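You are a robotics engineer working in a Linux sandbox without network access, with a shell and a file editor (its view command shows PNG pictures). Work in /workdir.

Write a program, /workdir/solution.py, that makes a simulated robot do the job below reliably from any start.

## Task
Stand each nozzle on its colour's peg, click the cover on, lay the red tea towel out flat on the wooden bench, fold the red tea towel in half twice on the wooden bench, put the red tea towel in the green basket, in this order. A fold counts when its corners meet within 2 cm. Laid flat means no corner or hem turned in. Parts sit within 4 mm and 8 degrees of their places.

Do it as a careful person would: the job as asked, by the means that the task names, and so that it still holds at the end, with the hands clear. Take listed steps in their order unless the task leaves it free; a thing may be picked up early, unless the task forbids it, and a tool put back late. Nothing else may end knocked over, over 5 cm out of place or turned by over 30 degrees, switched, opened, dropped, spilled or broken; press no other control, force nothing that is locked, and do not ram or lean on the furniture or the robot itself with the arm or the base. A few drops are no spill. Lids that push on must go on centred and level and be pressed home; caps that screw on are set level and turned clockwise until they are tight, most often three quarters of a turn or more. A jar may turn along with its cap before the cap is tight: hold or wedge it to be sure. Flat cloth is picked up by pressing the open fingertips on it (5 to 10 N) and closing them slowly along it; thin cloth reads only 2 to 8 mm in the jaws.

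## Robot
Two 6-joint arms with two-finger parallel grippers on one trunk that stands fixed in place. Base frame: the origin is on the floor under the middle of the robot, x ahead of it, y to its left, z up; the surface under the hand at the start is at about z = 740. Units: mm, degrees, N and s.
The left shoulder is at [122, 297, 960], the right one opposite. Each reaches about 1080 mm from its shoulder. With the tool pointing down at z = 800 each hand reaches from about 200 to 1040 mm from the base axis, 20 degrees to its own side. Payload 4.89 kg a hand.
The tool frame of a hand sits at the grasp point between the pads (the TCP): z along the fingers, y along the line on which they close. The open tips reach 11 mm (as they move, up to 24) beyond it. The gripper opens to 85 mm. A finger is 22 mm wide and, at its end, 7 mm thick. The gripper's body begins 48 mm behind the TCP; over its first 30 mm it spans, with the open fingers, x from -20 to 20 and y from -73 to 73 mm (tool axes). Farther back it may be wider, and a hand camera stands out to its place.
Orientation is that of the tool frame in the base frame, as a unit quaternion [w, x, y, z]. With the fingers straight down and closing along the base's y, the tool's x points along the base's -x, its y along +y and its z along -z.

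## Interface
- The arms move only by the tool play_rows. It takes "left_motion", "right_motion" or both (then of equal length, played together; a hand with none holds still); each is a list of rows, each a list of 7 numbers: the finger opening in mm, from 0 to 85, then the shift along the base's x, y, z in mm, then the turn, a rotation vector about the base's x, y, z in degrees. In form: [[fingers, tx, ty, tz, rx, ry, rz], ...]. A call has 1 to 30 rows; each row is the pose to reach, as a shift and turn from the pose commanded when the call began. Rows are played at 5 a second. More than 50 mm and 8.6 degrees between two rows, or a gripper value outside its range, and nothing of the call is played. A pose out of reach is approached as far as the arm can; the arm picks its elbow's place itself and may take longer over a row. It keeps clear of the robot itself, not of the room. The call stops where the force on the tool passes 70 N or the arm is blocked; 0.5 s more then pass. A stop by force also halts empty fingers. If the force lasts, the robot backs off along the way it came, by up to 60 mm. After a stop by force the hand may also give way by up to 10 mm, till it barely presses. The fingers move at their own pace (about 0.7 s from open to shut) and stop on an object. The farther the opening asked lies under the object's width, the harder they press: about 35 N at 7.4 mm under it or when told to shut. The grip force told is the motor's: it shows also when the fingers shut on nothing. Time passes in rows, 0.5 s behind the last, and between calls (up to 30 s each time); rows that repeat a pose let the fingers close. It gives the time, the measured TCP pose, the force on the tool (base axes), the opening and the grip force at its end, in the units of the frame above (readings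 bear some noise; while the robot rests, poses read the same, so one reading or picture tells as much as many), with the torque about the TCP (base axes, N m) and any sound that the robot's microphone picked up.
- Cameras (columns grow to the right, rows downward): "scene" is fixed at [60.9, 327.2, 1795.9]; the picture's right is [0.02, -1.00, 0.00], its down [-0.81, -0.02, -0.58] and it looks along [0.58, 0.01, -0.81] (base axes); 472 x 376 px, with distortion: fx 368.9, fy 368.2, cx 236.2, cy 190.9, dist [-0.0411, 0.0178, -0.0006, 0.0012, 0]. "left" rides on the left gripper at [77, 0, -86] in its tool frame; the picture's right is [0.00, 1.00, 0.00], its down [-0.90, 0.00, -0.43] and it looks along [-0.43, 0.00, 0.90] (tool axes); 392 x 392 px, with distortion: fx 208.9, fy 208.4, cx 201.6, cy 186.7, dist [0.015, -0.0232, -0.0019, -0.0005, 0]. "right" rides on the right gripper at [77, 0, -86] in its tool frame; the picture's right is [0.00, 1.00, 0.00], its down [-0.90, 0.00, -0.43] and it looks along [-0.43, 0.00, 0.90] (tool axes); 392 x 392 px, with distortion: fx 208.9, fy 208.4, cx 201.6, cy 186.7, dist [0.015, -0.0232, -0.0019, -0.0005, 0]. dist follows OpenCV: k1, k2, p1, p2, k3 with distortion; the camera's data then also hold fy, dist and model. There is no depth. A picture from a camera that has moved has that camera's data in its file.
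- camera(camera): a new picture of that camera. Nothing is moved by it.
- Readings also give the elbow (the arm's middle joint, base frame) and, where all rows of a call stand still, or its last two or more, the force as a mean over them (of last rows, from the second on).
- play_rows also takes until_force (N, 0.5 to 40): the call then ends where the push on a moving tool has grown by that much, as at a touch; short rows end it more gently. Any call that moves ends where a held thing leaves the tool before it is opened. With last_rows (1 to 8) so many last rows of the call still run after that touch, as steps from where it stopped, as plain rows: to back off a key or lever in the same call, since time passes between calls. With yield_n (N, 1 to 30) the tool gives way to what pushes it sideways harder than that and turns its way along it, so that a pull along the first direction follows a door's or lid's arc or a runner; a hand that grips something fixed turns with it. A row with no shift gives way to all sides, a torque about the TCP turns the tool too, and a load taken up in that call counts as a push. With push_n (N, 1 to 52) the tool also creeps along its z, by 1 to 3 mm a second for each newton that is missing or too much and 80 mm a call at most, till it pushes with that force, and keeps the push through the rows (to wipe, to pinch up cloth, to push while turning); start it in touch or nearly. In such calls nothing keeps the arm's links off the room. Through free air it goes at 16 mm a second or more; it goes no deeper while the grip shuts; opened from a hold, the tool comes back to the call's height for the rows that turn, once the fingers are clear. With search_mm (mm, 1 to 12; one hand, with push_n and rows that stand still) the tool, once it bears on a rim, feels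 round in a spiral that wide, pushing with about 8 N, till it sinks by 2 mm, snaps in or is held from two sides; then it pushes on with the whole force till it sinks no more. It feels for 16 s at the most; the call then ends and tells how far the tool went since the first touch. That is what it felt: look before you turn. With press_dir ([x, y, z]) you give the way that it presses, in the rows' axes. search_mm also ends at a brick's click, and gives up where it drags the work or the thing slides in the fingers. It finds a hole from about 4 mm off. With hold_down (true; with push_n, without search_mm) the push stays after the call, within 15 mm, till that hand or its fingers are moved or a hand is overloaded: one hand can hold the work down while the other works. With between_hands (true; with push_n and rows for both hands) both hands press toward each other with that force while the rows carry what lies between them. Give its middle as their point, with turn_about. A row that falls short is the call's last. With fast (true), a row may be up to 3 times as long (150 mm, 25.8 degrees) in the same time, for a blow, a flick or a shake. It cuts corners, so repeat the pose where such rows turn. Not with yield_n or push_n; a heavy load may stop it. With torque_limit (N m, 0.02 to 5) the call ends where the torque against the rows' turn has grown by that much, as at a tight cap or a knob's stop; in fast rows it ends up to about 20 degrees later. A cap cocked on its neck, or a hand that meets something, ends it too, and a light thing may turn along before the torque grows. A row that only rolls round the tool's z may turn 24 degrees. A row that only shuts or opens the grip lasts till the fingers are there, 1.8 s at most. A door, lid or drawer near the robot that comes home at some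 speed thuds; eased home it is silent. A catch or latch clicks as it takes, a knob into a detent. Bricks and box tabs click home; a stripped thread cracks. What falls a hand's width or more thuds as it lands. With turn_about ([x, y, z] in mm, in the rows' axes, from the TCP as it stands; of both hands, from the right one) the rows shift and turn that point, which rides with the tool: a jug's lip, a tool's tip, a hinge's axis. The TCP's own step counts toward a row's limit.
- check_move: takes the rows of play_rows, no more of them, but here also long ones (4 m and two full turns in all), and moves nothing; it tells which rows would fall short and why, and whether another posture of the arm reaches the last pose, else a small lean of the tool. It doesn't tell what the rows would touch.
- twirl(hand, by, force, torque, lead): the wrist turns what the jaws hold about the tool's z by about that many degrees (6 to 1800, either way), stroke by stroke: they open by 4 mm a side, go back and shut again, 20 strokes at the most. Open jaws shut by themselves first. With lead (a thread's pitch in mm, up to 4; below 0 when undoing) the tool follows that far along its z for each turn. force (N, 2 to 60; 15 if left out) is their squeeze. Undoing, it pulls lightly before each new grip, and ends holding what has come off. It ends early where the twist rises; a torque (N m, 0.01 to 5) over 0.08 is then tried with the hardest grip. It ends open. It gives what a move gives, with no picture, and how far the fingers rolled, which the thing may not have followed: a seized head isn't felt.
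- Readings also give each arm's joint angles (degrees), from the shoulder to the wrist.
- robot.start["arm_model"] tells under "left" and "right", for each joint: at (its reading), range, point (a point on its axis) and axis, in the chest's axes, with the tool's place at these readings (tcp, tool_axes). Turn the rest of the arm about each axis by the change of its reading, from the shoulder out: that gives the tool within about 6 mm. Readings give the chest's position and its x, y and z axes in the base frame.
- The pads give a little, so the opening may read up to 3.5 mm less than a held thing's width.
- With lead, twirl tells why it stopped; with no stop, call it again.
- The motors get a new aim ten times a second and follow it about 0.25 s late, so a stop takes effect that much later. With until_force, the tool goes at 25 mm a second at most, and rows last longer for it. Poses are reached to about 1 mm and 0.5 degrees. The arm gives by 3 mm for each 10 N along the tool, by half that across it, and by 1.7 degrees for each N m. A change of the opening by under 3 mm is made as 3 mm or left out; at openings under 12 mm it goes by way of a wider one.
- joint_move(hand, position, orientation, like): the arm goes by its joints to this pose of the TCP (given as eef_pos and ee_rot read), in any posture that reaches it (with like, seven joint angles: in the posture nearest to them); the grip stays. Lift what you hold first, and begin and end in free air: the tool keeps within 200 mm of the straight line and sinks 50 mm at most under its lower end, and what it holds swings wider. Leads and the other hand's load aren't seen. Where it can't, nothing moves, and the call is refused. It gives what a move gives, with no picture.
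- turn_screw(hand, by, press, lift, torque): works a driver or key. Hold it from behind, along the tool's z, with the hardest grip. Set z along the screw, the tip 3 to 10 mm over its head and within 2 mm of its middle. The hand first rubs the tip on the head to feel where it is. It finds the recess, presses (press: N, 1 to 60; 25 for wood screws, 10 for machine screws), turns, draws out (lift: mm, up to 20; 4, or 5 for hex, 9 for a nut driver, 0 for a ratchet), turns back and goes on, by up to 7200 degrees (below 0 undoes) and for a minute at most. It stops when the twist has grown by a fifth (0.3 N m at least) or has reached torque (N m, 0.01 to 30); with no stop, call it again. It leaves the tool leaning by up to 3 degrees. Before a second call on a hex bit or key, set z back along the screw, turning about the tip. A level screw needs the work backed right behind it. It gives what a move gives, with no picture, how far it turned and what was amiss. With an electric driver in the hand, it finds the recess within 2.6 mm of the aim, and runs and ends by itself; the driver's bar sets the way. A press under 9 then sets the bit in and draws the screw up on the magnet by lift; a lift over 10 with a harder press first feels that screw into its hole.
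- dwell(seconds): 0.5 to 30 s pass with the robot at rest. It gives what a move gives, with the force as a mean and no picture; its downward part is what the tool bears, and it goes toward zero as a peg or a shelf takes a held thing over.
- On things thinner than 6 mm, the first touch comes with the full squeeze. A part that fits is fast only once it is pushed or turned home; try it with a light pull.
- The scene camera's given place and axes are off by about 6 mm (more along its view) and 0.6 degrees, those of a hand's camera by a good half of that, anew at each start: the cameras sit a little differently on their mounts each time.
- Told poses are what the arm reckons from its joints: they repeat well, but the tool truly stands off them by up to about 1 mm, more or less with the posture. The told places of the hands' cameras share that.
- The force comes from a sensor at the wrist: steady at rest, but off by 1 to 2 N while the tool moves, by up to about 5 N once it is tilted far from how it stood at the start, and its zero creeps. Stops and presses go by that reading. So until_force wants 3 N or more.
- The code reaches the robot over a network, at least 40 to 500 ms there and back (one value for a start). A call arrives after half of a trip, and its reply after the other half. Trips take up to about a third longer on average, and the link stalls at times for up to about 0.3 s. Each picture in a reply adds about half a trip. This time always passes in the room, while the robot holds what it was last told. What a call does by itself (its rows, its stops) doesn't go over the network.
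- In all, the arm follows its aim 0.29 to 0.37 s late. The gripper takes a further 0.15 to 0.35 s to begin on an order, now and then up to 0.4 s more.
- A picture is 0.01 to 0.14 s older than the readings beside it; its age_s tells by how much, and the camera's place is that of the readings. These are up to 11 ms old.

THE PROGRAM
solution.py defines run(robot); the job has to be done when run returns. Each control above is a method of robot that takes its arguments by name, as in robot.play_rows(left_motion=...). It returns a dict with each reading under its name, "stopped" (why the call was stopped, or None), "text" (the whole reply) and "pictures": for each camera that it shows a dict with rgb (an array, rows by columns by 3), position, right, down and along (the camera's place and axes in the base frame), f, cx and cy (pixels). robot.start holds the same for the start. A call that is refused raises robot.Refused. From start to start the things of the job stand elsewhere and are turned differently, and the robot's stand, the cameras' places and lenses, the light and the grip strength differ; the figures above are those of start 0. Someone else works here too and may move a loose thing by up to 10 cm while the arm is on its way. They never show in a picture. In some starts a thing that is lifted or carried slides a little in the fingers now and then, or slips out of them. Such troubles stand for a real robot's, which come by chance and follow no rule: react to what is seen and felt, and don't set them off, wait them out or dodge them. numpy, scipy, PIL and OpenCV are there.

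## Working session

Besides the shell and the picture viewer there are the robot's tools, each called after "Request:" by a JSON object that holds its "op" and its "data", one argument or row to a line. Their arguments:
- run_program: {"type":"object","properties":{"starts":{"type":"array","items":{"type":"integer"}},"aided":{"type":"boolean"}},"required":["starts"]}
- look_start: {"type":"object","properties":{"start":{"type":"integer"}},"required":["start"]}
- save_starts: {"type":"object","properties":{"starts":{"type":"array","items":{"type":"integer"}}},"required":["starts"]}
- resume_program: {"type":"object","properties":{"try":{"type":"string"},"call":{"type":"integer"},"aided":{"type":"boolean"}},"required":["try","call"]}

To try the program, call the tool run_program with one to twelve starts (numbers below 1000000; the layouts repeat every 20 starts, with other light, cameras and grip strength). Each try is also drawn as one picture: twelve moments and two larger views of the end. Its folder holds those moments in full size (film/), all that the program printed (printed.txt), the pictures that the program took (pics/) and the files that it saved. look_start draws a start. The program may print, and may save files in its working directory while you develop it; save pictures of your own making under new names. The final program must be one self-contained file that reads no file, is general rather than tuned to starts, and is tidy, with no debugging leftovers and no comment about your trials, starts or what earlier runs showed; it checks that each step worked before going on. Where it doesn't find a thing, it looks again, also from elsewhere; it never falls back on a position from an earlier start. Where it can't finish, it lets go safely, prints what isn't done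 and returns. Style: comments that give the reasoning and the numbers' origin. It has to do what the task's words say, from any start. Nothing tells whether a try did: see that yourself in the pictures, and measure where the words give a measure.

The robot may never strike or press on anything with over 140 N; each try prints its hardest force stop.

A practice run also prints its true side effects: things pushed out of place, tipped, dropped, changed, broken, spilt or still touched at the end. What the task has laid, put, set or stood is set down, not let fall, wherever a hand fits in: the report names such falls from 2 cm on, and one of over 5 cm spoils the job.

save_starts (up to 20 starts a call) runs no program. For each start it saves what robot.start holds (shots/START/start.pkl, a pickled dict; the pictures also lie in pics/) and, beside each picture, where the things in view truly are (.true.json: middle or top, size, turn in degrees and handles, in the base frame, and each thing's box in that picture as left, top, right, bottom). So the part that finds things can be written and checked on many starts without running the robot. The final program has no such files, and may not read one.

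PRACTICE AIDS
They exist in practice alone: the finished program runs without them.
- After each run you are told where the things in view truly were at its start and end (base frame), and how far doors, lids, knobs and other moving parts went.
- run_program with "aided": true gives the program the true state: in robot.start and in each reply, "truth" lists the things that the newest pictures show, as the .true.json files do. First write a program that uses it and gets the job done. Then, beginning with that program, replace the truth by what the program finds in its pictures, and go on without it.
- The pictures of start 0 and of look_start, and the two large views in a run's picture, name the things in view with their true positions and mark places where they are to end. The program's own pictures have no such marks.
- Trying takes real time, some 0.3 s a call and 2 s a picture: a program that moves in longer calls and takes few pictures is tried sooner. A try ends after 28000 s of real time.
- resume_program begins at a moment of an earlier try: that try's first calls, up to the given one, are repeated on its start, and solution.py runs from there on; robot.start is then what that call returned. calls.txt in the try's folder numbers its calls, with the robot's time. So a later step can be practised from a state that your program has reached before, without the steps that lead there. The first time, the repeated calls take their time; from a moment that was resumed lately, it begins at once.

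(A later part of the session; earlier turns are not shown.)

View /workdir/tmp/a.png

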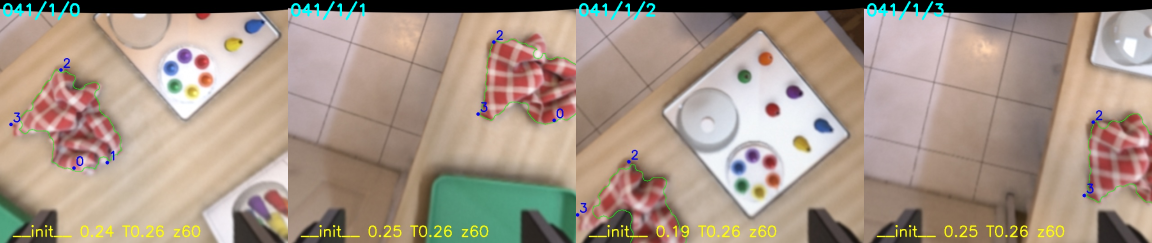

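```bash
cd /workdir; wc -l src/*.py dev/*.py; cat src/p0_head.py
```

```text
   236 src/p0_head.py
   405 src/p1_case.py
   205 src/p2_see.py
   284 src/p3_towel.py
   181 src/p4_fold.py
   115 dev/base.py
     7 dev/calls.py
    20 dev/cam.py
    13 dev/e1.py
    15 dev/e2.py
    11 dev/e3.py
    16 dev/e4.py
    17 dev/e5.py
    12 dev/e6.py
    26 dev/e7.py
    17 dev/e8.py
   165 dev/f0.py
     7 dev/f1.py
     6 dev/f10.py
    15 dev/f2.py
     7 dev/f3.py
     9 dev/f4.py
     5 dev/f5.py
    15 dev/f6.py
    12 dev/f7.py
     7 dev/f8.py
    10 dev/f9.py
    18 dev/from.py
    24 dev/g1.py
    86 dev/g2.py
    40 dev/g3.py
    20 dev/grid.py
    82 dev/hook.py
    28 dev/kin.py
    27 dev/layouts.py
    11 dev/lib.py
    14 dev/mont.py
    12 dev/off.py
   276 dev/old_p3.py
   111 dev/old_p4.py
    15 dev/pics.py
     5 dev/q.py
     5 dev/r1.py
    35 dev/r2.py
    17 dev/rows.py
    10 dev/rs.py
    13 dev/show.py
     8 dev/sum.py
     8 dev/t1.py
    18 dev/t2.py
    15 dev/t3.py
    44 dev/tv.py
    22 dev/zoom.py
  2802 total
"""Stand six nozzles on their pegs, click the cover on, spread a tea towel, fold it twice, put it in its basket.

Units are mm, degrees and N in the robot's base frame.  The left hand does all the work, as the right one does not
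reach the free part of the bench.  Every place comes from the left hand's camera; the constants below are sizes of
the robot and of the parts.
"""
import itertools

import cv2
import numpy as np
from scipy import ndimage
from scipy.optimize import least_squares
from scipy.spatial.transform import Rotation

BENCH = 740.0            # height of the work top, from the robot's description
SHOULDER = 960.0         # height of the shoulders
CAMERA_AHEAD = 77.0      # the hand camera stands this far out along the tool's x
UP = np.array([0.0, 0.0, 1.0])


class Failed(Exception):
    """A step of the job could not be done."""


# ---------------------------------------------------------------------------------------------------- geometry

def unit(vector):
    vector = np.asarray(vector, float)
    return vector / max(np.linalg.norm(vector), 1e-9)


def distance(p, q):
    return np.linalg.norm(np.asarray(p, float) - q, axis=-1)


def heading(vector):
    return float(np.degrees(np.arctan2(vector[1], vector[0])))


def direction(degrees):
    return np.stack([np.cos(np.radians(degrees)), np.sin(np.radians(degrees))], axis=-1)


def left_of(vector):
    return np.array([-vector[1], vector[0]])


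def wrap(degrees, period=360.0):
    return (degrees + period / 2) % period - period / 2


def at(xy, z):
    """Points of the plane lifted to the height z."""
    xy = np.asarray(xy, float)
    return np.concatenate([xy, np.full(xy.shape[:-1] + (1,), float(z))], axis=-1)


def circle(xy, z, radius, count=36):
    return at(np.asarray(xy) + radius * direction(np.arange(count) * 360 / count), z)


def turned(axis, degrees):
    return Rotation.from_rotvec(unit(axis) * degrees, degrees=True).as_matrix()


def downward(yaw, lean=0.0):
    """Fingers down, closing across the heading `yaw`, with the camera behind; `lean` tips them along it."""
    return turned(UP, yaw) @ turned([0, 1, 0], -lean) @ np.diag([-1.0, 1.0, -1.0])


def sideways(yaw, pitch, skew=0.0, roll=0.0):
    """A hand whose jaws lie in the plane of a cloth that runs away along `yaw` and `pitch` degrees downward.

    `skew` turns the fingers to the left within that plane.  The camera is on the right, or with a roll of -180
    on the left.
    """
    across = at(direction(yaw + 90), 0)
    return turned(across, pitch) @ turned(UP, skew) @ turned(across, -90) @ downward(yaw + 90) @ turned(UP, roll)


def tip_reach(gap):
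    """How far the fingertips lie beyond the TCP: they swing on 57 mm links, from 11 mm open to 24 mm shut."""
    return np.sqrt(57.0 ** 2 - (gap / 2 - 6) ** 2) - 33.0


# --------------------------------------------------------------------------------------------------------- arm

class Arm:
    """One arm, moved by absolute poses."""

    def __init__(self, robot, hand):
        self.robot, self.hand = robot, hand
        self.axis = np.array(robot.start["arm_model"][hand]["point"][0][:2])
        self.mount = np.zeros(6)      # shift and turn of the camera off its told place, in its own axes
        self.asked_gap = 85.0
        self._read(robot.start)

    def _read(self, reply):
        self.reply = reply
        self.position = np.array(reply[self.hand + "_eef_pos"], float)
        w, x, y, z = reply[self.hand + "_ee_rot"]
        self.axes = Rotation.from_quat([x, y, z, w]).as_matrix()
        self.force = np.array(reply[self.hand + "_force"], float)
        self.gap = reply[self.hand + "_finger_gap"]
        # Rows count from the commanded pose, which under load lies beyond the measured one by the arm's give:
        # 0.3 mm/N along the tool and half that across.  Readings under 2.5 N may be the sensor's drift.
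        self.commanded = self.position.copy()
        if np.linalg.norm(self.force) > 2.5:
            self.commanded -= self.axes @ (self.axes.T @ self.force * [0.15, 0.15, 0.3])

    def _motion(self, poses):
        return {self.hand + "_motion": [[float(gap), *map(float, position - self.commanded),
                                         *map(float, Rotation.from_matrix(axes @ self.axes.T).as_rotvec(degrees=True))]
                                        for gap, position, axes in poses]}

    def can_go(self, *waypoints):
        """Whether the robot finds these poses within its reach and clear of its own body."""
        reply = self.robot.check_move(**self._motion([(self.asked_gap, *pose) for pose in waypoints]))
        return "fall short" not in reply["text"]

    def play(self, poses, **options):
        """Play (gap, position, axes) rows.  Returns why the call was stopped, or None."""
        for first in range(0, len(poses), 30):
            part = poses[first:first + 30]
            self._read(self.robot.play_rows(**self._motion(part), **options))
            self.asked_gap = part[-1][0]
            if self.reply["stopped"]:
                return self.reply["stopped"]
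        return None

    def move(self, *waypoints, gap=None, step=45.0, rest=1, **options):
        """Go through (position, axes) waypoints on straight lines; axes of None keep the orientation."""
        gap = self.asked_gap if gap is None else gap
        position, axes, poses = self.commanded, self.axes, []
        for goal, goal_axes in waypoints:
            goal, goal_axes = np.asarray(goal, float), axes if goal_axes is None else goal_axes
            turn = Rotation.from_matrix(goal_axes @ axes.T).as_rotvec(degrees=True)
            # A row may take 50 mm and 8.6 degrees.
            count = max(1, int(np.ceil(max(distance(goal, position) / step, np.linalg.norm(turn) / 7.5))))
            poses += [(gap, position + (goal - position) * share,
                       Rotation.from_rotvec(turn * share, degrees=True).as_matrix() @ axes)
                      for share in np.arange(1, count + 1) / count]
            position, axes = goal, goal_axes
        return self.play(poses + [(gap, position, axes)] * rest, **options)

    def go(self, *waypoints, **options):
        """Move through free air.  Returns False if what the hand held has slipped out, which ends the move."""
        stopped = self.move(*waypoints, **options)
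        if stopped and "left the tool" not in stopped:
            raise Failed(f"the arm was stopped on its way ({stopped})")
        return not stopped

    def travel(self, goal, axes, height, gap=None):
        """Rise to `height`, cross over and come down on the goal."""
        start, goal = self.commanded, np.asarray(goal, float)
        route = [(at(start[:2], height), None)] if start[2] < height - 3 else []
        # The wrist cannot turn through the heading that points back at the arm's base, so a long turn is split.
        before = wrap(heading(self.axes[:, 1]) - 90 - self.outward(start))
        after = wrap(heading(axes[:, 1]) - 90 - self.outward(goal))
        over = at(goal[:2], max(height, goal[2]))
        if abs(after - before) > 140:
            middle = (at(start[:2], max(height, start[2])) + over) / 2
            route.append((middle, downward(self.outward(middle) + (before + after) / 2)))
        route.append((over, axes))
        if goal[2] < height - 0.5:
            route.append((goal, axes))
        if not self.go(*route, gap=gap):
            self.go(*route[-2:], gap=gap)

    def grip(self, gap):
        """Set the fingers and return the opening they come to."""
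        self.play([(gap, self.commanded, self.axes)] * 3)
        return self.gap

    def outward(self, xy):
        """Heading of the arm's plane when the hand is at xy; the wrist stands 133 mm to the side of that plane."""
        offset = np.asarray(xy)[:2] - self.axis
        return heading(offset) + np.degrees(np.arcsin(min(133 / np.linalg.norm(offset), 1)))

    def reaches(self, position, axes):
        """Whether the pose can be reached with the elbow still a little bent; the lengths are the arm model's."""
        wrist = position - 242 * axes[:, 2] - at(self.axis, SHOULDER)
        ahead = at(direction(self.outward(wrist[:2] + self.axis)), 0)
        forearm_end = wrist - 100 * unit(np.cross(axes[:, 2], np.cross(UP, ahead)))
        return np.hypot(forearm_end @ ahead, forearm_end[2]) < 810

    def easy_yaw(self, xy, yaw):
        """Of the two headings that close the fingers on the same line, the one nearer the wrist's middle."""
        return self.outward(xy) + wrap(yaw - self.outward(xy), 180)

    def look(self):
        return View(self.robot.camera(camera=self.hand)["pictures"][self.hand], self.mount)

    def look_down_on(self, xy, z, yaw=None, gap=None, height=860.0):
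        """Take a picture with the camera straight above xy and the TCP at the height z."""
        yaw = self.outward(xy) if yaw is None else yaw
        self.travel(at(xy + CAMERA_AHEAD * direction(yaw), z), downward(yaw), min(height, z), gap)
        return self.look()


# ------------------------------------------------------------------------------------------------------ camera

class View:
    """A picture of a hand camera, with the camera's place corrected by `mount`."""

    def __init__(self, picture, mount):
        self.picture, self.rgb = picture, picture["rgb"]
        told = np.array([picture["right"], picture["down"], picture["along"]], float)
        self.axes = Rotation.from_rotvec(mount[3:], degrees=True).as_matrix() @ told
        self.position = np.array(picture["position"], float) + mount[:3] @ told
        self.lens = np.array([[picture["f"], 0, picture["cx"]], [0, picture["fy"], picture["cy"]], [0, 0, 1]])
        self.distortion = np.array(picture["dist"], float)

    def pixels(self, points):
        local = (np.asarray(points, float) - self.position) @ self.axes.T
        depth = np.maximum(local[..., 2], 1.0)
        x, y = local[..., 0] / depth, local[..., 1] / depth
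        k1, k2, p1, p2, k3 = self.distortion
        r2 = np.minimum(x * x + y * y, 2.2)    # beyond the picture's corners the polynomial would fold back
        radial = 1 + r2 * (k1 + r2 * (k2 + r2 * k3))
        u = x * radial + 2 * p1 * x * y + p2 * (r2 + 2 * x * x)
        v = y * radial + 2 * p2 * x * y + p1 * (r2 + 2 * y * y)
        return np.stack([u, v], axis=-1) * self.lens.diagonal()[:2] + self.lens[:2, 2]

    def on_plane(self, pixel, z):
        x, y = cv2.undistortPoints(np.array([[pixel]], float), self.lens, self.distortion).ravel()
        ray = np.array([x, y, 1.0]) @ self.axes
        return (self.position + ray * (z - self.position[2]) / min(ray[2], -0.05))[:2]

    def sample(self, image, points):
        """Values of an image of this view at a grid of points in the room."""
        where = self.pixels(points).astype(np.float32)
        return cv2.remap(image, where[..., 0], where[..., 1], cv2.INTER_LINEAR)

    def hsv(self):
        return cv2.cvtColor(cv2.GaussianBlur(self.rgb.astype(np.float32) / 255, (0, 0), 0.8), cv2.COLOR_RGB2HSV)
```

```bash
cd /workdir; cat src/p2_see.py
```

```text
# ------------------------------------------------------------------------------------ seeing bench and towel

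# Sizes measured in pictures: the flat towel, and the rim of the basket with its height.
WIDTH, LENGTH = 292.0, 431.0
BASKET_SIZE, BASKET_HEIGHT = np.array([241.0, 308.0]), 38.0
CLOTH = BENCH + 2.0
OVERVIEW = BENCH + 365.0       # from here the camera sees 130 mm behind it, 400 mm to each side and far ahead

# The corners of a rectangle in the zone's axes: front near, front far, rear far, rear near.
CORNERS = np.array([(-1.0, -1.0), (1.0, -1.0), (1.0, 1.0), (-1.0, 1.0)])


def disc(radius):
    return cv2.getStructuringElement(cv2.MORPH_ELLIPSE, (2 * radius + 1, 2 * radius + 1))


def opened(mask, radius):
    return cv2.morphologyEx(mask.astype(np.uint8), cv2.MORPH_OPEN, disc(radius)) > 0


def closed(mask, radius):
    return cv2.morphologyEx(mask.astype(np.uint8), cv2.MORPH_CLOSE, disc(radius)) > 0


def grown(mask, radius):
    return cv2.dilate(mask.astype(np.uint8), disc(radius)) > 0


def largest_patch(mask):
    labels, count = ndimage.label(mask)
    return ndimage.binary_fill_holes(labels == 1 + np.argmax(np.bincount(labels.ravel())[1:])) if count else mask


class Zone:
    """Axes on the bench.  The first runs along the front edge, away from the robot; the second leads inward."""

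    FIRST, SHAPE = np.array([-330, -120]), (900, 720)      # the part that plans show, at 1 mm a pixel
    LOOKOUT = np.array([-90.0, 215.0])                     # where the camera stands to see all of the flat towel

    def __init__(self, origin, inward, tray=-300.0):
        self.origin, self.inward, self.along = np.asarray(origin, float), inward, inward + 90
        self.tray = tray                                   # how far along the edge the tray reaches
        self.axes = direction(np.array([self.along, self.inward]))
        self.grid = self.to_base(self.FIRST + np.moveaxis(np.indices(self.SHAPE), 0, -1))

    @classmethod
    def seen_from(cls, xy, yaw):
        """Stand-in axes for a camera at xy with this heading, while the bench's edge is not known."""
        return cls(xy - cls.LOOKOUT @ direction(np.array([yaw, yaw - 90])), yaw - 90)

    def to_base(self, local):
        return self.origin + np.asarray(local, float) @ self.axes

    def to_local(self, xy):
        return (np.asarray(xy, float)[..., :2] - self.origin) @ self.axes.T

    def points(self, mask):
        return np.argwhere(mask) + self.FIRST.astype(float)

    def pick(self, image, local, order=1):
        """Values of a plan's image at points of the zone."""
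        where = np.moveaxis(np.atleast_2d(local) - self.FIRST, -1, 0)
        return ndimage.map_coordinates(image, where, order=order).reshape(np.shape(local)[:-1])


class Plan:
    """A view redrawn from above and sorted by colour ratios, which shade does not change.

    Against the wood, log(red / green) is 0.7 higher on the towel's checks and 0.5 lower on the basket, and
    log(green / blue) is some 0.2 lower all over the towel and on the floor.
    """

    def __init__(self, view, zone, z=CLOTH):
        self.view, self.zone = view, zone
        self.rgb = view.sample(view.rgb, at(zone.grid, z))
        self.seen = ~grown(~self.rgb.any(axis=2), 4)
        self.light = np.log(cv2.GaussianBlur(self.rgb.astype(np.float32), (0, 0), 1.3) + 6)
        red, yellow = self.light[..., 0] - self.light[..., 1], self.light[..., 1] - self.light[..., 2]
        red -= np.median(red[self.seen])
        self.yellow = yellow - np.percentile(yellow[self.seen & (np.abs(red) < 0.15)], 75)
        # Bench and floor, without what is coloured and without the black fingers.
        green = self.light[..., 1]
        self.plain = self.seen & ~grown((np.abs(red) > 0.25) | (green < np.median(green[self.seen]) - 0.7), 8)
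        self.green = largest_patch(opened(self.seen & (red < -0.3), 3))
        # The pink stripes count only next to the checks, and a blurred edge only up to half its height.
        pink = red - self.yellow
        checks = largest_patch(closed(opened(self.seen & (pink > 0.5) & (red > 0.2), 1), 11))
        stripes = (red > 0.07) & (pink > 0.26) & (pink > 0.5 * cv2.dilate(pink, disc(3))) & grown(checks, 18)
        self.cloth = largest_patch(closed(checks | opened(stripes, 1), 9))


def box_round(points):
    """Centre, lengthwise direction (leading inward), length and width of the least rectangle round points."""
    centre, (first, second), angle = cv2.minAreaRect(np.asarray(points, np.float32))
    lengthwise = direction(angle if first > second else angle + 90)
    return np.array(centre), lengthwise * (1 if lengthwise[1] > 0 else -1), max(first, second), min(first, second)


class Towel:
    """The towel's outline in the zone's axes."""

    def __init__(self, plan):
        self.plan, self.zone = plan, plan.zone
        self.share = plan.cloth.sum() / (WIDTH * LENGTH)
        if self.share < 0.08:
            raise Failed("the towel was not found")
        self.depth = cv2.distanceTransform(plan.cloth.astype(np.uint8), cv2.DIST_L2, 5)
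        self.outline = self.zone.points(plan.cloth & (self.depth < 1.5))
        self.centre, self.lengthwise, self.length, self.width = box_round(self.outline)
        self.crosswise = -left_of(self.lengthwise)
        self.corners = np.array([self.corner(signs) for signs in CORNERS])

    def inside(self, local):
        """How far points lie inside the outline."""
        return self.zone.pick(self.depth, local, order=0)

    def tip(self, way):
        return self.outline[np.argmax(self.outline @ way)]

    def side(self, sign, start, stop):
        """A line through the near (-1) or far (1) side of the outline between two distances from the edge.

        Returns the point at which it meets the edge, and its direction, leading inward.
        """
        rows = [row for row in np.arange(int(start), stop, 3) if (self.outline[:, 1] == row).any()]
        if len(rows) < 8:
            raise Failed("the towel does not lie as expected")
        slope, offset = np.polyfit(rows, [sign * (sign * self.outline[self.outline[:, 1] == row, 0]).max() for row in rows], 1)
        return np.array([offset, 0.0]), unit([slope, 1])

    def corner(self, signs):
        """The outermost point toward a corner of the box, without the mask's rounding and the picture's blur."""
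        ways = signs[:, None] * np.array([self.crosswise, self.lengthwise])
        reach = self.outline @ ways.T
        near = distance(reach, reach[np.argmax(reach.sum(axis=1))]) < 12
        return (reach[near].max(axis=0) - [0.5, 2]) @ ways


def front_edge(plan, around, case, robot):
    """A point on the bench's edge near `around` and the heading into the bench, both in the base frame.

    Of the lines that part the case from the robot, it is the one across which the wood's yellow drops most.
    """
    cells = plan.zone.grid[::4, ::4]
    near = plan.plain[::4, ::4] & (distance(cells, around) < 330)
    cells, yellow = cells[near] - around, np.clip(plan.yellow[::4, ::4][near], -0.3, 0.05)
    best, index = (0.0, 0.0, 0.0), np.arange(8, 83)
    offsets = 4.0 * index - 328
    for inward in np.arange(0, 360, 1.5):
        rows = ((cells @ direction(inward) + 332) / 4).astype(int)
        sums, counts = np.cumsum(np.bincount(rows, yellow, 167)), np.cumsum(np.bincount(rows, minlength=167))
        inner, outer, far = [(sums[high] - sums[low]) / (counts[high] - counts[low] + 30) for low, high in
                             [(index, index + 3), (index - 3, index), (np.maximum(index - 20, 0), index)]]
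        parts = ((robot - around) @ direction(inward) < offsets - 80) & (offsets < (case - around) @ direction(inward) - 80)
        contrast = (inner - np.maximum(outer, far)) * parts
        best = max(best, (contrast.max(), offsets[np.argmax(contrast)], inward))
    contrast, offset, inward = best
    trace("edge", contrast, offset, inward)
    if contrast < 0.04:
        raise Failed("the bench's edge was not found")
    return refine_edge(plan, around + offset * direction(inward), inward)


def refine_edge(plan, point, inward):
    """Fit a rough edge to the steepest rise of the wood's yellow, station by station."""
    stations, steps = np.arange(-200.0, 201, 5), np.arange(-14.0, 14.1, 0.5)
    for _ in range(2):
        across, along = direction(inward), direction(inward + 90)
        places = plan.zone.to_local(point + steps[None, :, None] * across + stations[:, None, None] * along)
        rise = ndimage.gaussian_filter(plan.zone.pick(plan.yellow, places), (1, 3), order=(0, 1))
        free = plan.zone.pick(plan.plain.astype(float), places).min(axis=1) > 0.5
        good = free & (rise.max(axis=1) > 0.004)
        if good.sum() < 20:
            raise Failed("the bench's edge was not found")
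        found = steps[rise.argmax(axis=1)][good]
        shift, slope = least_squares(lambda line: line[0] + line[1] * stations[good] - found, [0, 0], loss="cauchy").x
        point, inward = point + shift * across, inward - np.degrees(np.arctan(slope))
    return point, inward


def tray_side(plan, case):
    """How far along the edge the tray reaches.  The wood's grain runs that way, so only the rim draws a line."""
    places = np.stack(np.meshgrid(np.arange(case[0], case[0] + 190), case[1] + np.arange(-200.0, 40, 2)), axis=-1)
    slope = np.abs(ndimage.gaussian_filter1d(plan.zone.pick(plan.light[..., 1], places), 1.5, axis=1, order=1))
    free = plan.zone.pick((plan.seen & ~grown(plan.cloth | ~plan.seen, 12)).astype(float), places) > 0.5
    lines = np.flatnonzero(((slope > 0.025) & free).sum(axis=0) > 0.6 * len(places))
    return case[0] + max(lines[-1] if len(lines) else 0, CASE_RADIUS + 10)


class Basket:
    """The basket's rim in the zone's axes, from a view that looks at it along the front edge."""

    def __init__(self, view, zone):
        green = Plan(view, zone, BENCH + BASKET_HEIGHT).green
        if green.sum() < 0.8 * BASKET_SIZE.prod():
            raise Failed("the basket was not found")
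        centre, self.lengthwise, length, width = box_round(zone.points(green))
        self.crosswise = -left_of(self.lengthwise)
        self.size = width, length
        # The outside of the near wall widens the green patch, so the far side is the one to go by.
        self.centre = centre + self.crosswise * (width - BASKET_SIZE[0]) / 2
        # Its corners are rounded to 25 mm.
        self.near = self.centre[0] - 25 - (BASKET_SIZE / 2 - 25) @ np.abs([self.crosswise[0], self.lengthwise[0]])
```

```bash
cd /workdir; cat src/p3_towel.py
```

```text
# ----------------------------------------------------------------------------------------- handling the towel

OVERHANG = 19.0       # a hem this far over the bench's edge only sags; from 28 mm on it hangs down
PINCH_GAP = 40.0
TIP_ROOM = 2.0        # kept between the fingertips and the edge
LEVEL = 15.0          # pitch of a hand that takes a hem from the front
CLOTH_GAP = 0.8       # empty jaws read 0, one layer from 1.2 mm
TRAY_ROOM = 30.0      # kept free between towel and tray, since the first fold pushes the towel that far


class Bench:
    """The arm at work on the free stretch of bench between the tray and the basket.  Places are in the zone's axes."""

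    def __init__(self, arm, case):
        self.arm = arm
        self.zone = self.find_edge(case.centre)
        self.case = self.zone.to_local(case.centre)

    # Looking

    def find_edge(self, case):
        """Find the towel, and from it the bench's edge and the tray's side.  Returns axes with their origin there."""
        arm = self.arm
        for place in sorted(search_places(arm), key=lambda xy: -distance(xy, arm.axis)):
            try:
                towel = Towel(self.plan_from(Zone.seen_from(place, arm.outward(place))))
                centre = towel.zone.to_base(towel.centre)
                place = centre - 110 * direction(arm.outward(centre))
                plan = self.plan_from(Zone.seen_from(place, arm.outward(place)))
                point, inward = front_edge(plan, centre, case, arm.axis)
                zone = Zone(point, inward)
                zone = Zone(zone.to_base([zone.to_local(case)[0] + 235, 0]), inward)
                plan = self.plan_from(zone)
                zone = Zone(*refine_edge(plan, zone.origin, inward))
                return Zone(zone.origin, zone.inward, tray_side(plan, plan.zone.to_local(case)))
            except Failed:
                continue
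        raise Failed("the towel and the bench's edge were not found")

    def plan_from(self, zone):
        view = self.arm.look_down_on(zone.to_base(zone.LOOKOUT), OVERVIEW, zone.along, gap=85, height=OVERVIEW)
        return Plan(view, zone)

    def towel(self):
        view = self.arm.look_down_on(self.zone.to_base(Zone.LOOKOUT), OVERVIEW, self.zone.along, 85, CLEAR + 60)
        return Towel(Plan(view, self.zone))

    def basket(self):
        """The basket lies beyond the arm's reach with the fingers down, so the camera is tipped toward it."""
        for stand in ([50, 210], [90, 130], [20, 290]):
            self.arm.travel(at(self.zone.to_base(stand), OVERVIEW), downward(self.zone.along, 22), CLEAR + 60, gap=85)
            try:
                return Basket(self.arm.look(), self.zone)
            except Failed:
                continue
        raise Failed("the basket was not found")

    def make_room(self):
        """Push the basket aside if need be, and centre the axes on the towel's place.  Returns the push to be undone."""
        basket = self.basket()
        middle = self.zone.tray + TRAY_ROOM + WIDTH / 2
        push = middle + WIDTH / 2 + 12 - basket.near
        trace("room", self.zone.tray, basket.near, push)
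        if push > 3:
            self.shift_basket(basket, push)
        self.zone = Zone(self.zone.to_base([middle, 0]), self.zone.inward, self.zone.tray - middle)
        self.case -= [middle, 0]
        return push if push > 3 else 0

    def shift_basket(self, basket, by):
        """Slide the basket along the edge with the fingertips pressed on its floor."""
        spot = basket.centre - 55 * basket.crosswise - 30 * basket.lengthwise
        self.slide(spot, spot + [by, 0], basket.crosswise, force=10, height=14)
        return self.basket()

    # Working from above

    def upright(self, spots, facing, either=True):
        """Heading and lean for a hand that faces this way of the zone (or the opposite) and reaches all the spots."""
        arm, places = self.arm, self.zone.to_base(spots)
        farthest = places[np.argmax(distance(places, arm.axis))]
        yaw, outward = arm.easy_yaw(farthest, heading(facing @ self.zone.axes)), arm.outward(farthest)
        # The arm reaches 900 mm with the fingers down, and some 100 mm more with them leaning outward.
        lean = np.interp(distance(farthest, arm.axis), [880, 925, 970, 1010], [0, 12, 24, 35])
        if lean:
            # Both tips touch only if the hand leans along its own heading, which must then be near the arm's.
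            off = np.clip(yaw - outward, lean - 60, 60 - lean)
            return outward + off, min(lean / np.cos(np.radians(off)), 38)
        # The camera hangs barely higher than the cover's knob.
        cameras = places - CAMERA_AHEAD * direction(yaw)
        if distance(self.zone.to_local(cameras), self.case).min() < 60:
            yaw = outward + np.clip(wrap(yaw + 180 - outward), -150, 150)
        return yaw, 0.0

    def touching(self, spot, height, axes, gap=0.0):
        """The pose in which the lowest edge of the fingertips (22 mm wide) is this high over the spot."""
        tips = at(self.zone.to_base(spot), BENCH + height + 11 * abs(axes[2, 0]))
        return tips - tip_reach(gap) * axes[:, 2], axes

    def slide(self, spot, goal, facing, turn=0.0, gap=85.0, force=4, height=7):
        """Press the fingertips on a spot and slide it to the goal; the cloth holds to them and slips on the wood.

        `turn` counts from the zone's first axis toward its second.
        """
        arm, spot, goal = self.arm, np.asarray(spot, float), np.asarray(goal, float)
        yaw, lean = self.upright([spot, goal], facing)
        if abs(turn) > 90:
            yaw = arm.outward(self.zone.to_base(spot)) + wrap(yaw - turn / 2 - arm.outward(self.zone.to_base(spot)), 180) + turn / 2
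        arm.travel(*self.touching(spot, height, downward(yaw, lean), gap), CLEAR + 20, gap)
        count = int(np.clip(max(distance(spot, goal) / 10, abs(turn) / 7) + 1, 2, 26))
        shares = [0] * 3 + list(np.linspace(0, 1, count + 1))
        rows = [(gap, *self.touching(spot + (goal - spot) * share, height, downward(yaw - turn * share, lean), gap))
                for share in shares]
        arm.play(rows, push_n=force, press_dir=[0, 0, -1])
        trace("slide", spot, goal, turn, lean, arm.reply["stopped"], arm.force, arm.position - rows[-1][1])
        arm.go((arm.commanded + 45 * UP, None), rest=0)

    def spot_toward(self, towel, way, gap, facing):
        """The spot farthest along `way` at which both fingertips land on the towel, on the bench and off the case."""
        spots = self.zone.points(towel.plan.cloth)[::3]
        tips = spots[:, None] + np.outer([-1, 1], left_of(facing)) * (gap / 2 + 4)
        good = (towel.inside(tips).min(axis=1) > 6) & (towel.inside(spots) > 11) & (tips[..., 1].min(axis=1) > 12)
        good &= (distance(spots, self.case) > 115) & (distance(self.zone.to_base(spots), self.arm.axis) < 1010)
        if not good.any():
            raise Failed("the towel lies out of reach")
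        return spots[good][np.argmax(spots[good] @ way)]

    def pull(self, spot, goal, facing, lift=15):
        """Pinch the cloth up at a spot and draw it low over the bench to the goal.  Returns whether it came along."""
        arm = self.arm
        axes = downward(*self.upright([spot], facing))
        arm.travel(*self.touching(spot, 8, axes, PINCH_GAP), CLEAR + 20, PINCH_GAP)
        gaps = [PINCH_GAP] * 4 + list(np.arange(PINCH_GAP - 7, 4, -7)) + [0] * 3
        arm.play([(gap, arm.commanded, axes) for gap in gaps], push_n=7, press_dir=[0, 0, -1])
        arm.go(self.touching(spot, lift, axes), rest=0)
        held = arm.gap > CLOTH_GAP
        if held:
            axes = downward(*self.upright([goal], direction(self.zone.along - (heading(axes[:, 1]) - 90))))
            held = arm.go(self.touching(goal, lift, axes), self.touching(goal, 5, axes), step=25, rest=0)
        trace("pull", spot, goal, held, arm.gap)
        here, axes = arm.commanded, arm.axes
        arm.play([(PINCH_GAP - 8, here + rise * UP, axes) for rise in (0, 0, 0, 0, 15, 40, 80)])
        return held

    def draw_side(self, start, goal):
        """Slide the side that runs anticlockwise from one corner to the next onto a new place, leading the rest."""
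        def spot(ends):
            return ends.mean(axis=0) + 45 * left_of(unit(ends[1] - ends[0]))
        turn = wrap(heading(goal[1] - goal[0]) - heading(start[1] - start[0]))
        self.slide(spot(start), spot(goal), left_of(unit(start[1] - start[0])), np.clip(turn, -30, 30))

    def draw_in(self, towel, middle):
        """Bring a towel wholly onto the bench, led by its rear hem, since cloth cannot be pushed far."""
        for _ in range(3):
            if towel.corners[:2, 1].min() > 0:
                break
            half = distance(*towel.corners[2:]) / 2
            rear = towel.corners[2:, 1].mean() - towel.corners[:2, 1].min() + 22
            self.draw_side(towel.corners[2:], np.array([[middle + half, rear], [middle - half, rear]]))
            towel = self.towel()
        return towel

    def overhang(self, towel, middle, overhang=OVERHANG):
        """Slide the towel until its front hem stands out evenly over the edge, with its middle at this place.

        Returns the towel and its front corners.  These sag and seem too short, so they are told from the rear ones.
        """
        towel = self.draw_in(towel, middle)
        front, half = towel.corners[:2], distance(*towel.corners[:2]) / 2
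        sides = distance(front, towel.corners[:1:-1])
        goal = np.array([[middle - half, -overhang], [middle + half, -overhang]])
        for _ in range(3):
            # The first 3 mm of a slide only take up slack.
            self.draw_side(front, goal - [0, 3])
            towel = self.towel()
            front = np.column_stack([towel.corners[:2, 0], towel.corners[:1:-1, 1] - sides])
            if front[:, 1].max() < 5 - overhang:
                break
        trace("front", front.ravel(), sides)
        return towel, front

    # Working from the front

    def tips(self, spot, height, pitch, yaw=0.0, skew=0.0, roll=0.0):
        """The pose with the shut fingertips this high over a spot, pointing inward and `pitch` degrees down."""
        axes = sideways(self.zone.inward + yaw, pitch, skew, roll)
        return at(self.zone.to_base(spot), BENCH + height) - tip_reach(0) * axes[:, 2], axes

    def way_to_front(self, along, roll=0.0):
        """From above to a level hand in front of the bench; the wrist rolls on the way."""
        return [self.tips((along, -60), 200, 90), self.tips((along, -60), 140, 55, roll=roll / 2),
                self.tips((along, -70), 60, LEVEL, roll=roll)]

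    def easy_skew(self, along, skew):
        """The skew nearest to the wanted one at which the wrist keeps 15 mm to spare from the robot's body."""
        for skew in np.arange(skew, -20, -4):
            if self.arm.can_go(*self.way_to_front(along), *[self.tips((along - 15, b), 0, LEVEL, 0, skew) for b in (-60, 10)]):
                break
        return skew

    def take_hem(self, along, skew=0.0, roll=0.0):
        """Take the overhanging hem by its faces, with the fingertips just off the edge.

        Returns where the tips are.  If they shut on nothing the hand goes back up and None is returned.
        """
        arm, spot = self.arm, np.array([along, -TIP_ROOM - 11 * abs(np.sin(np.radians(skew)))])
        arm.go(*self.way_to_front(along, roll), gap=60, rest=0)
        arm.go(*[self.tips(spot - [0, back], 0, LEVEL, 0, skew, roll) for back in (65, 0)], step=20)
        arm.play([(gap, arm.commanded, arm.axes) for gap in (45, 30, 20, 10, 0, 0, 0)])
        trace("hem", along, arm.gap, arm.force)
        if arm.gap > CLOTH_GAP:
            return spot
        self.let_go(40, roll)
        return None

    def let_go(self, gap=14.0, roll=0.0):
        """Open a little, draw the fingers straight back off the hem and return to the upright hand."""
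        arm = self.arm
        arm.grip(gap)
        back = arm.commanded - 50 * unit(arm.axes[:, 2] * [1, 1, 0]) + 3 * UP
        arm.go((back, None), step=15, rest=0)
        arm.go(*self.way_to_front(self.zone.to_local(back)[0], roll)[::-1], rest=0)


# ----------------------------------------------------------------------------------------------- laying it flat

FLAT = [0, LENGTH / 2 + 12] + CORNERS * [WIDTH / 2, LENGTH / 2]      # where the corners are to lie


def worst_corner(towel):
    """How far a corner lies from that of the whole rectangle."""
    whole = towel.centre + CORNERS * [WIDTH / 2, LENGTH / 2] @ np.array([towel.crosswise, towel.lengthwise])
    return distance(towel.corners, whole).max()


def is_flat(towel):
    return towel.share > 0.975 and worst_corner(towel) < 13 and towel.corners[:, 1].min() > -3


def spread(bench, towel, overhangs):
    """Pull each corner outward.  The front ones go over the edge, where what is tucked under falls open."""
    for index, signs in enumerate(CORNERS):
        goal = FLAT[index] - 19 * signs - [0, overhangs[index] + 31 if index < 2 else 32]
        way = unit(signs)
        if index < 2:
            # A pinch can miss, so it is tried with the fingers closing along the diagonal and along each hem.
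            for facing in (way, np.array([0.0, 1.0]), np.array([1.0, 0.0])):
                held = bench.pull(bench.spot_toward(towel, way, PINCH_GAP, facing), goal, facing)
                towel = bench.towel()
                if held:
                    break
        else:
            bench.slide(bench.spot_toward(towel, way, 0, way), goal, direction(60), gap=0, force=5)
            towel = bench.towel()
    return towel


def smooth(bench, towel):
    """Draw out the side that lags most behind its place.  Sliding frees the wrinkles that friction holds."""
    sides = [[index, (index + 1) % 4] for index in range(4)]
    lags = [(towel.corners[side] - FLAT[side]).mean(axis=0) @ left_of(unit(FLAT[side[1]] - FLAT[side[0]]))
            for side in sides]
    side = sides[np.argmax(lags)]
    trace("lags", np.array(lags))
    bench.draw_side(towel.corners[side], FLAT[side] - 6 * left_of(unit(FLAT[side[1]] - FLAT[side[0]])))
    return bench.towel()


def lay_flat(bench):
    """Pull the corners out and smooth the towel, until the whole rectangle shows."""
    towel = bench.towel()
    for attempt in range(5):
        if attempt or towel.share < 0.9:
            towel = spread(bench, towel, (70, 70) if attempt else (25, 65))
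        for count in range(7):
            if is_flat(towel):
                return towel
            # Sliding does not bring out a corner that is turned in; another round over the edge does.
            if towel.share < 0.7 or count > 1 and worst_corner(towel) > 24:
                break
            towel = smooth(bench, towel)
    raise Failed("the towel could not be laid flat")
```

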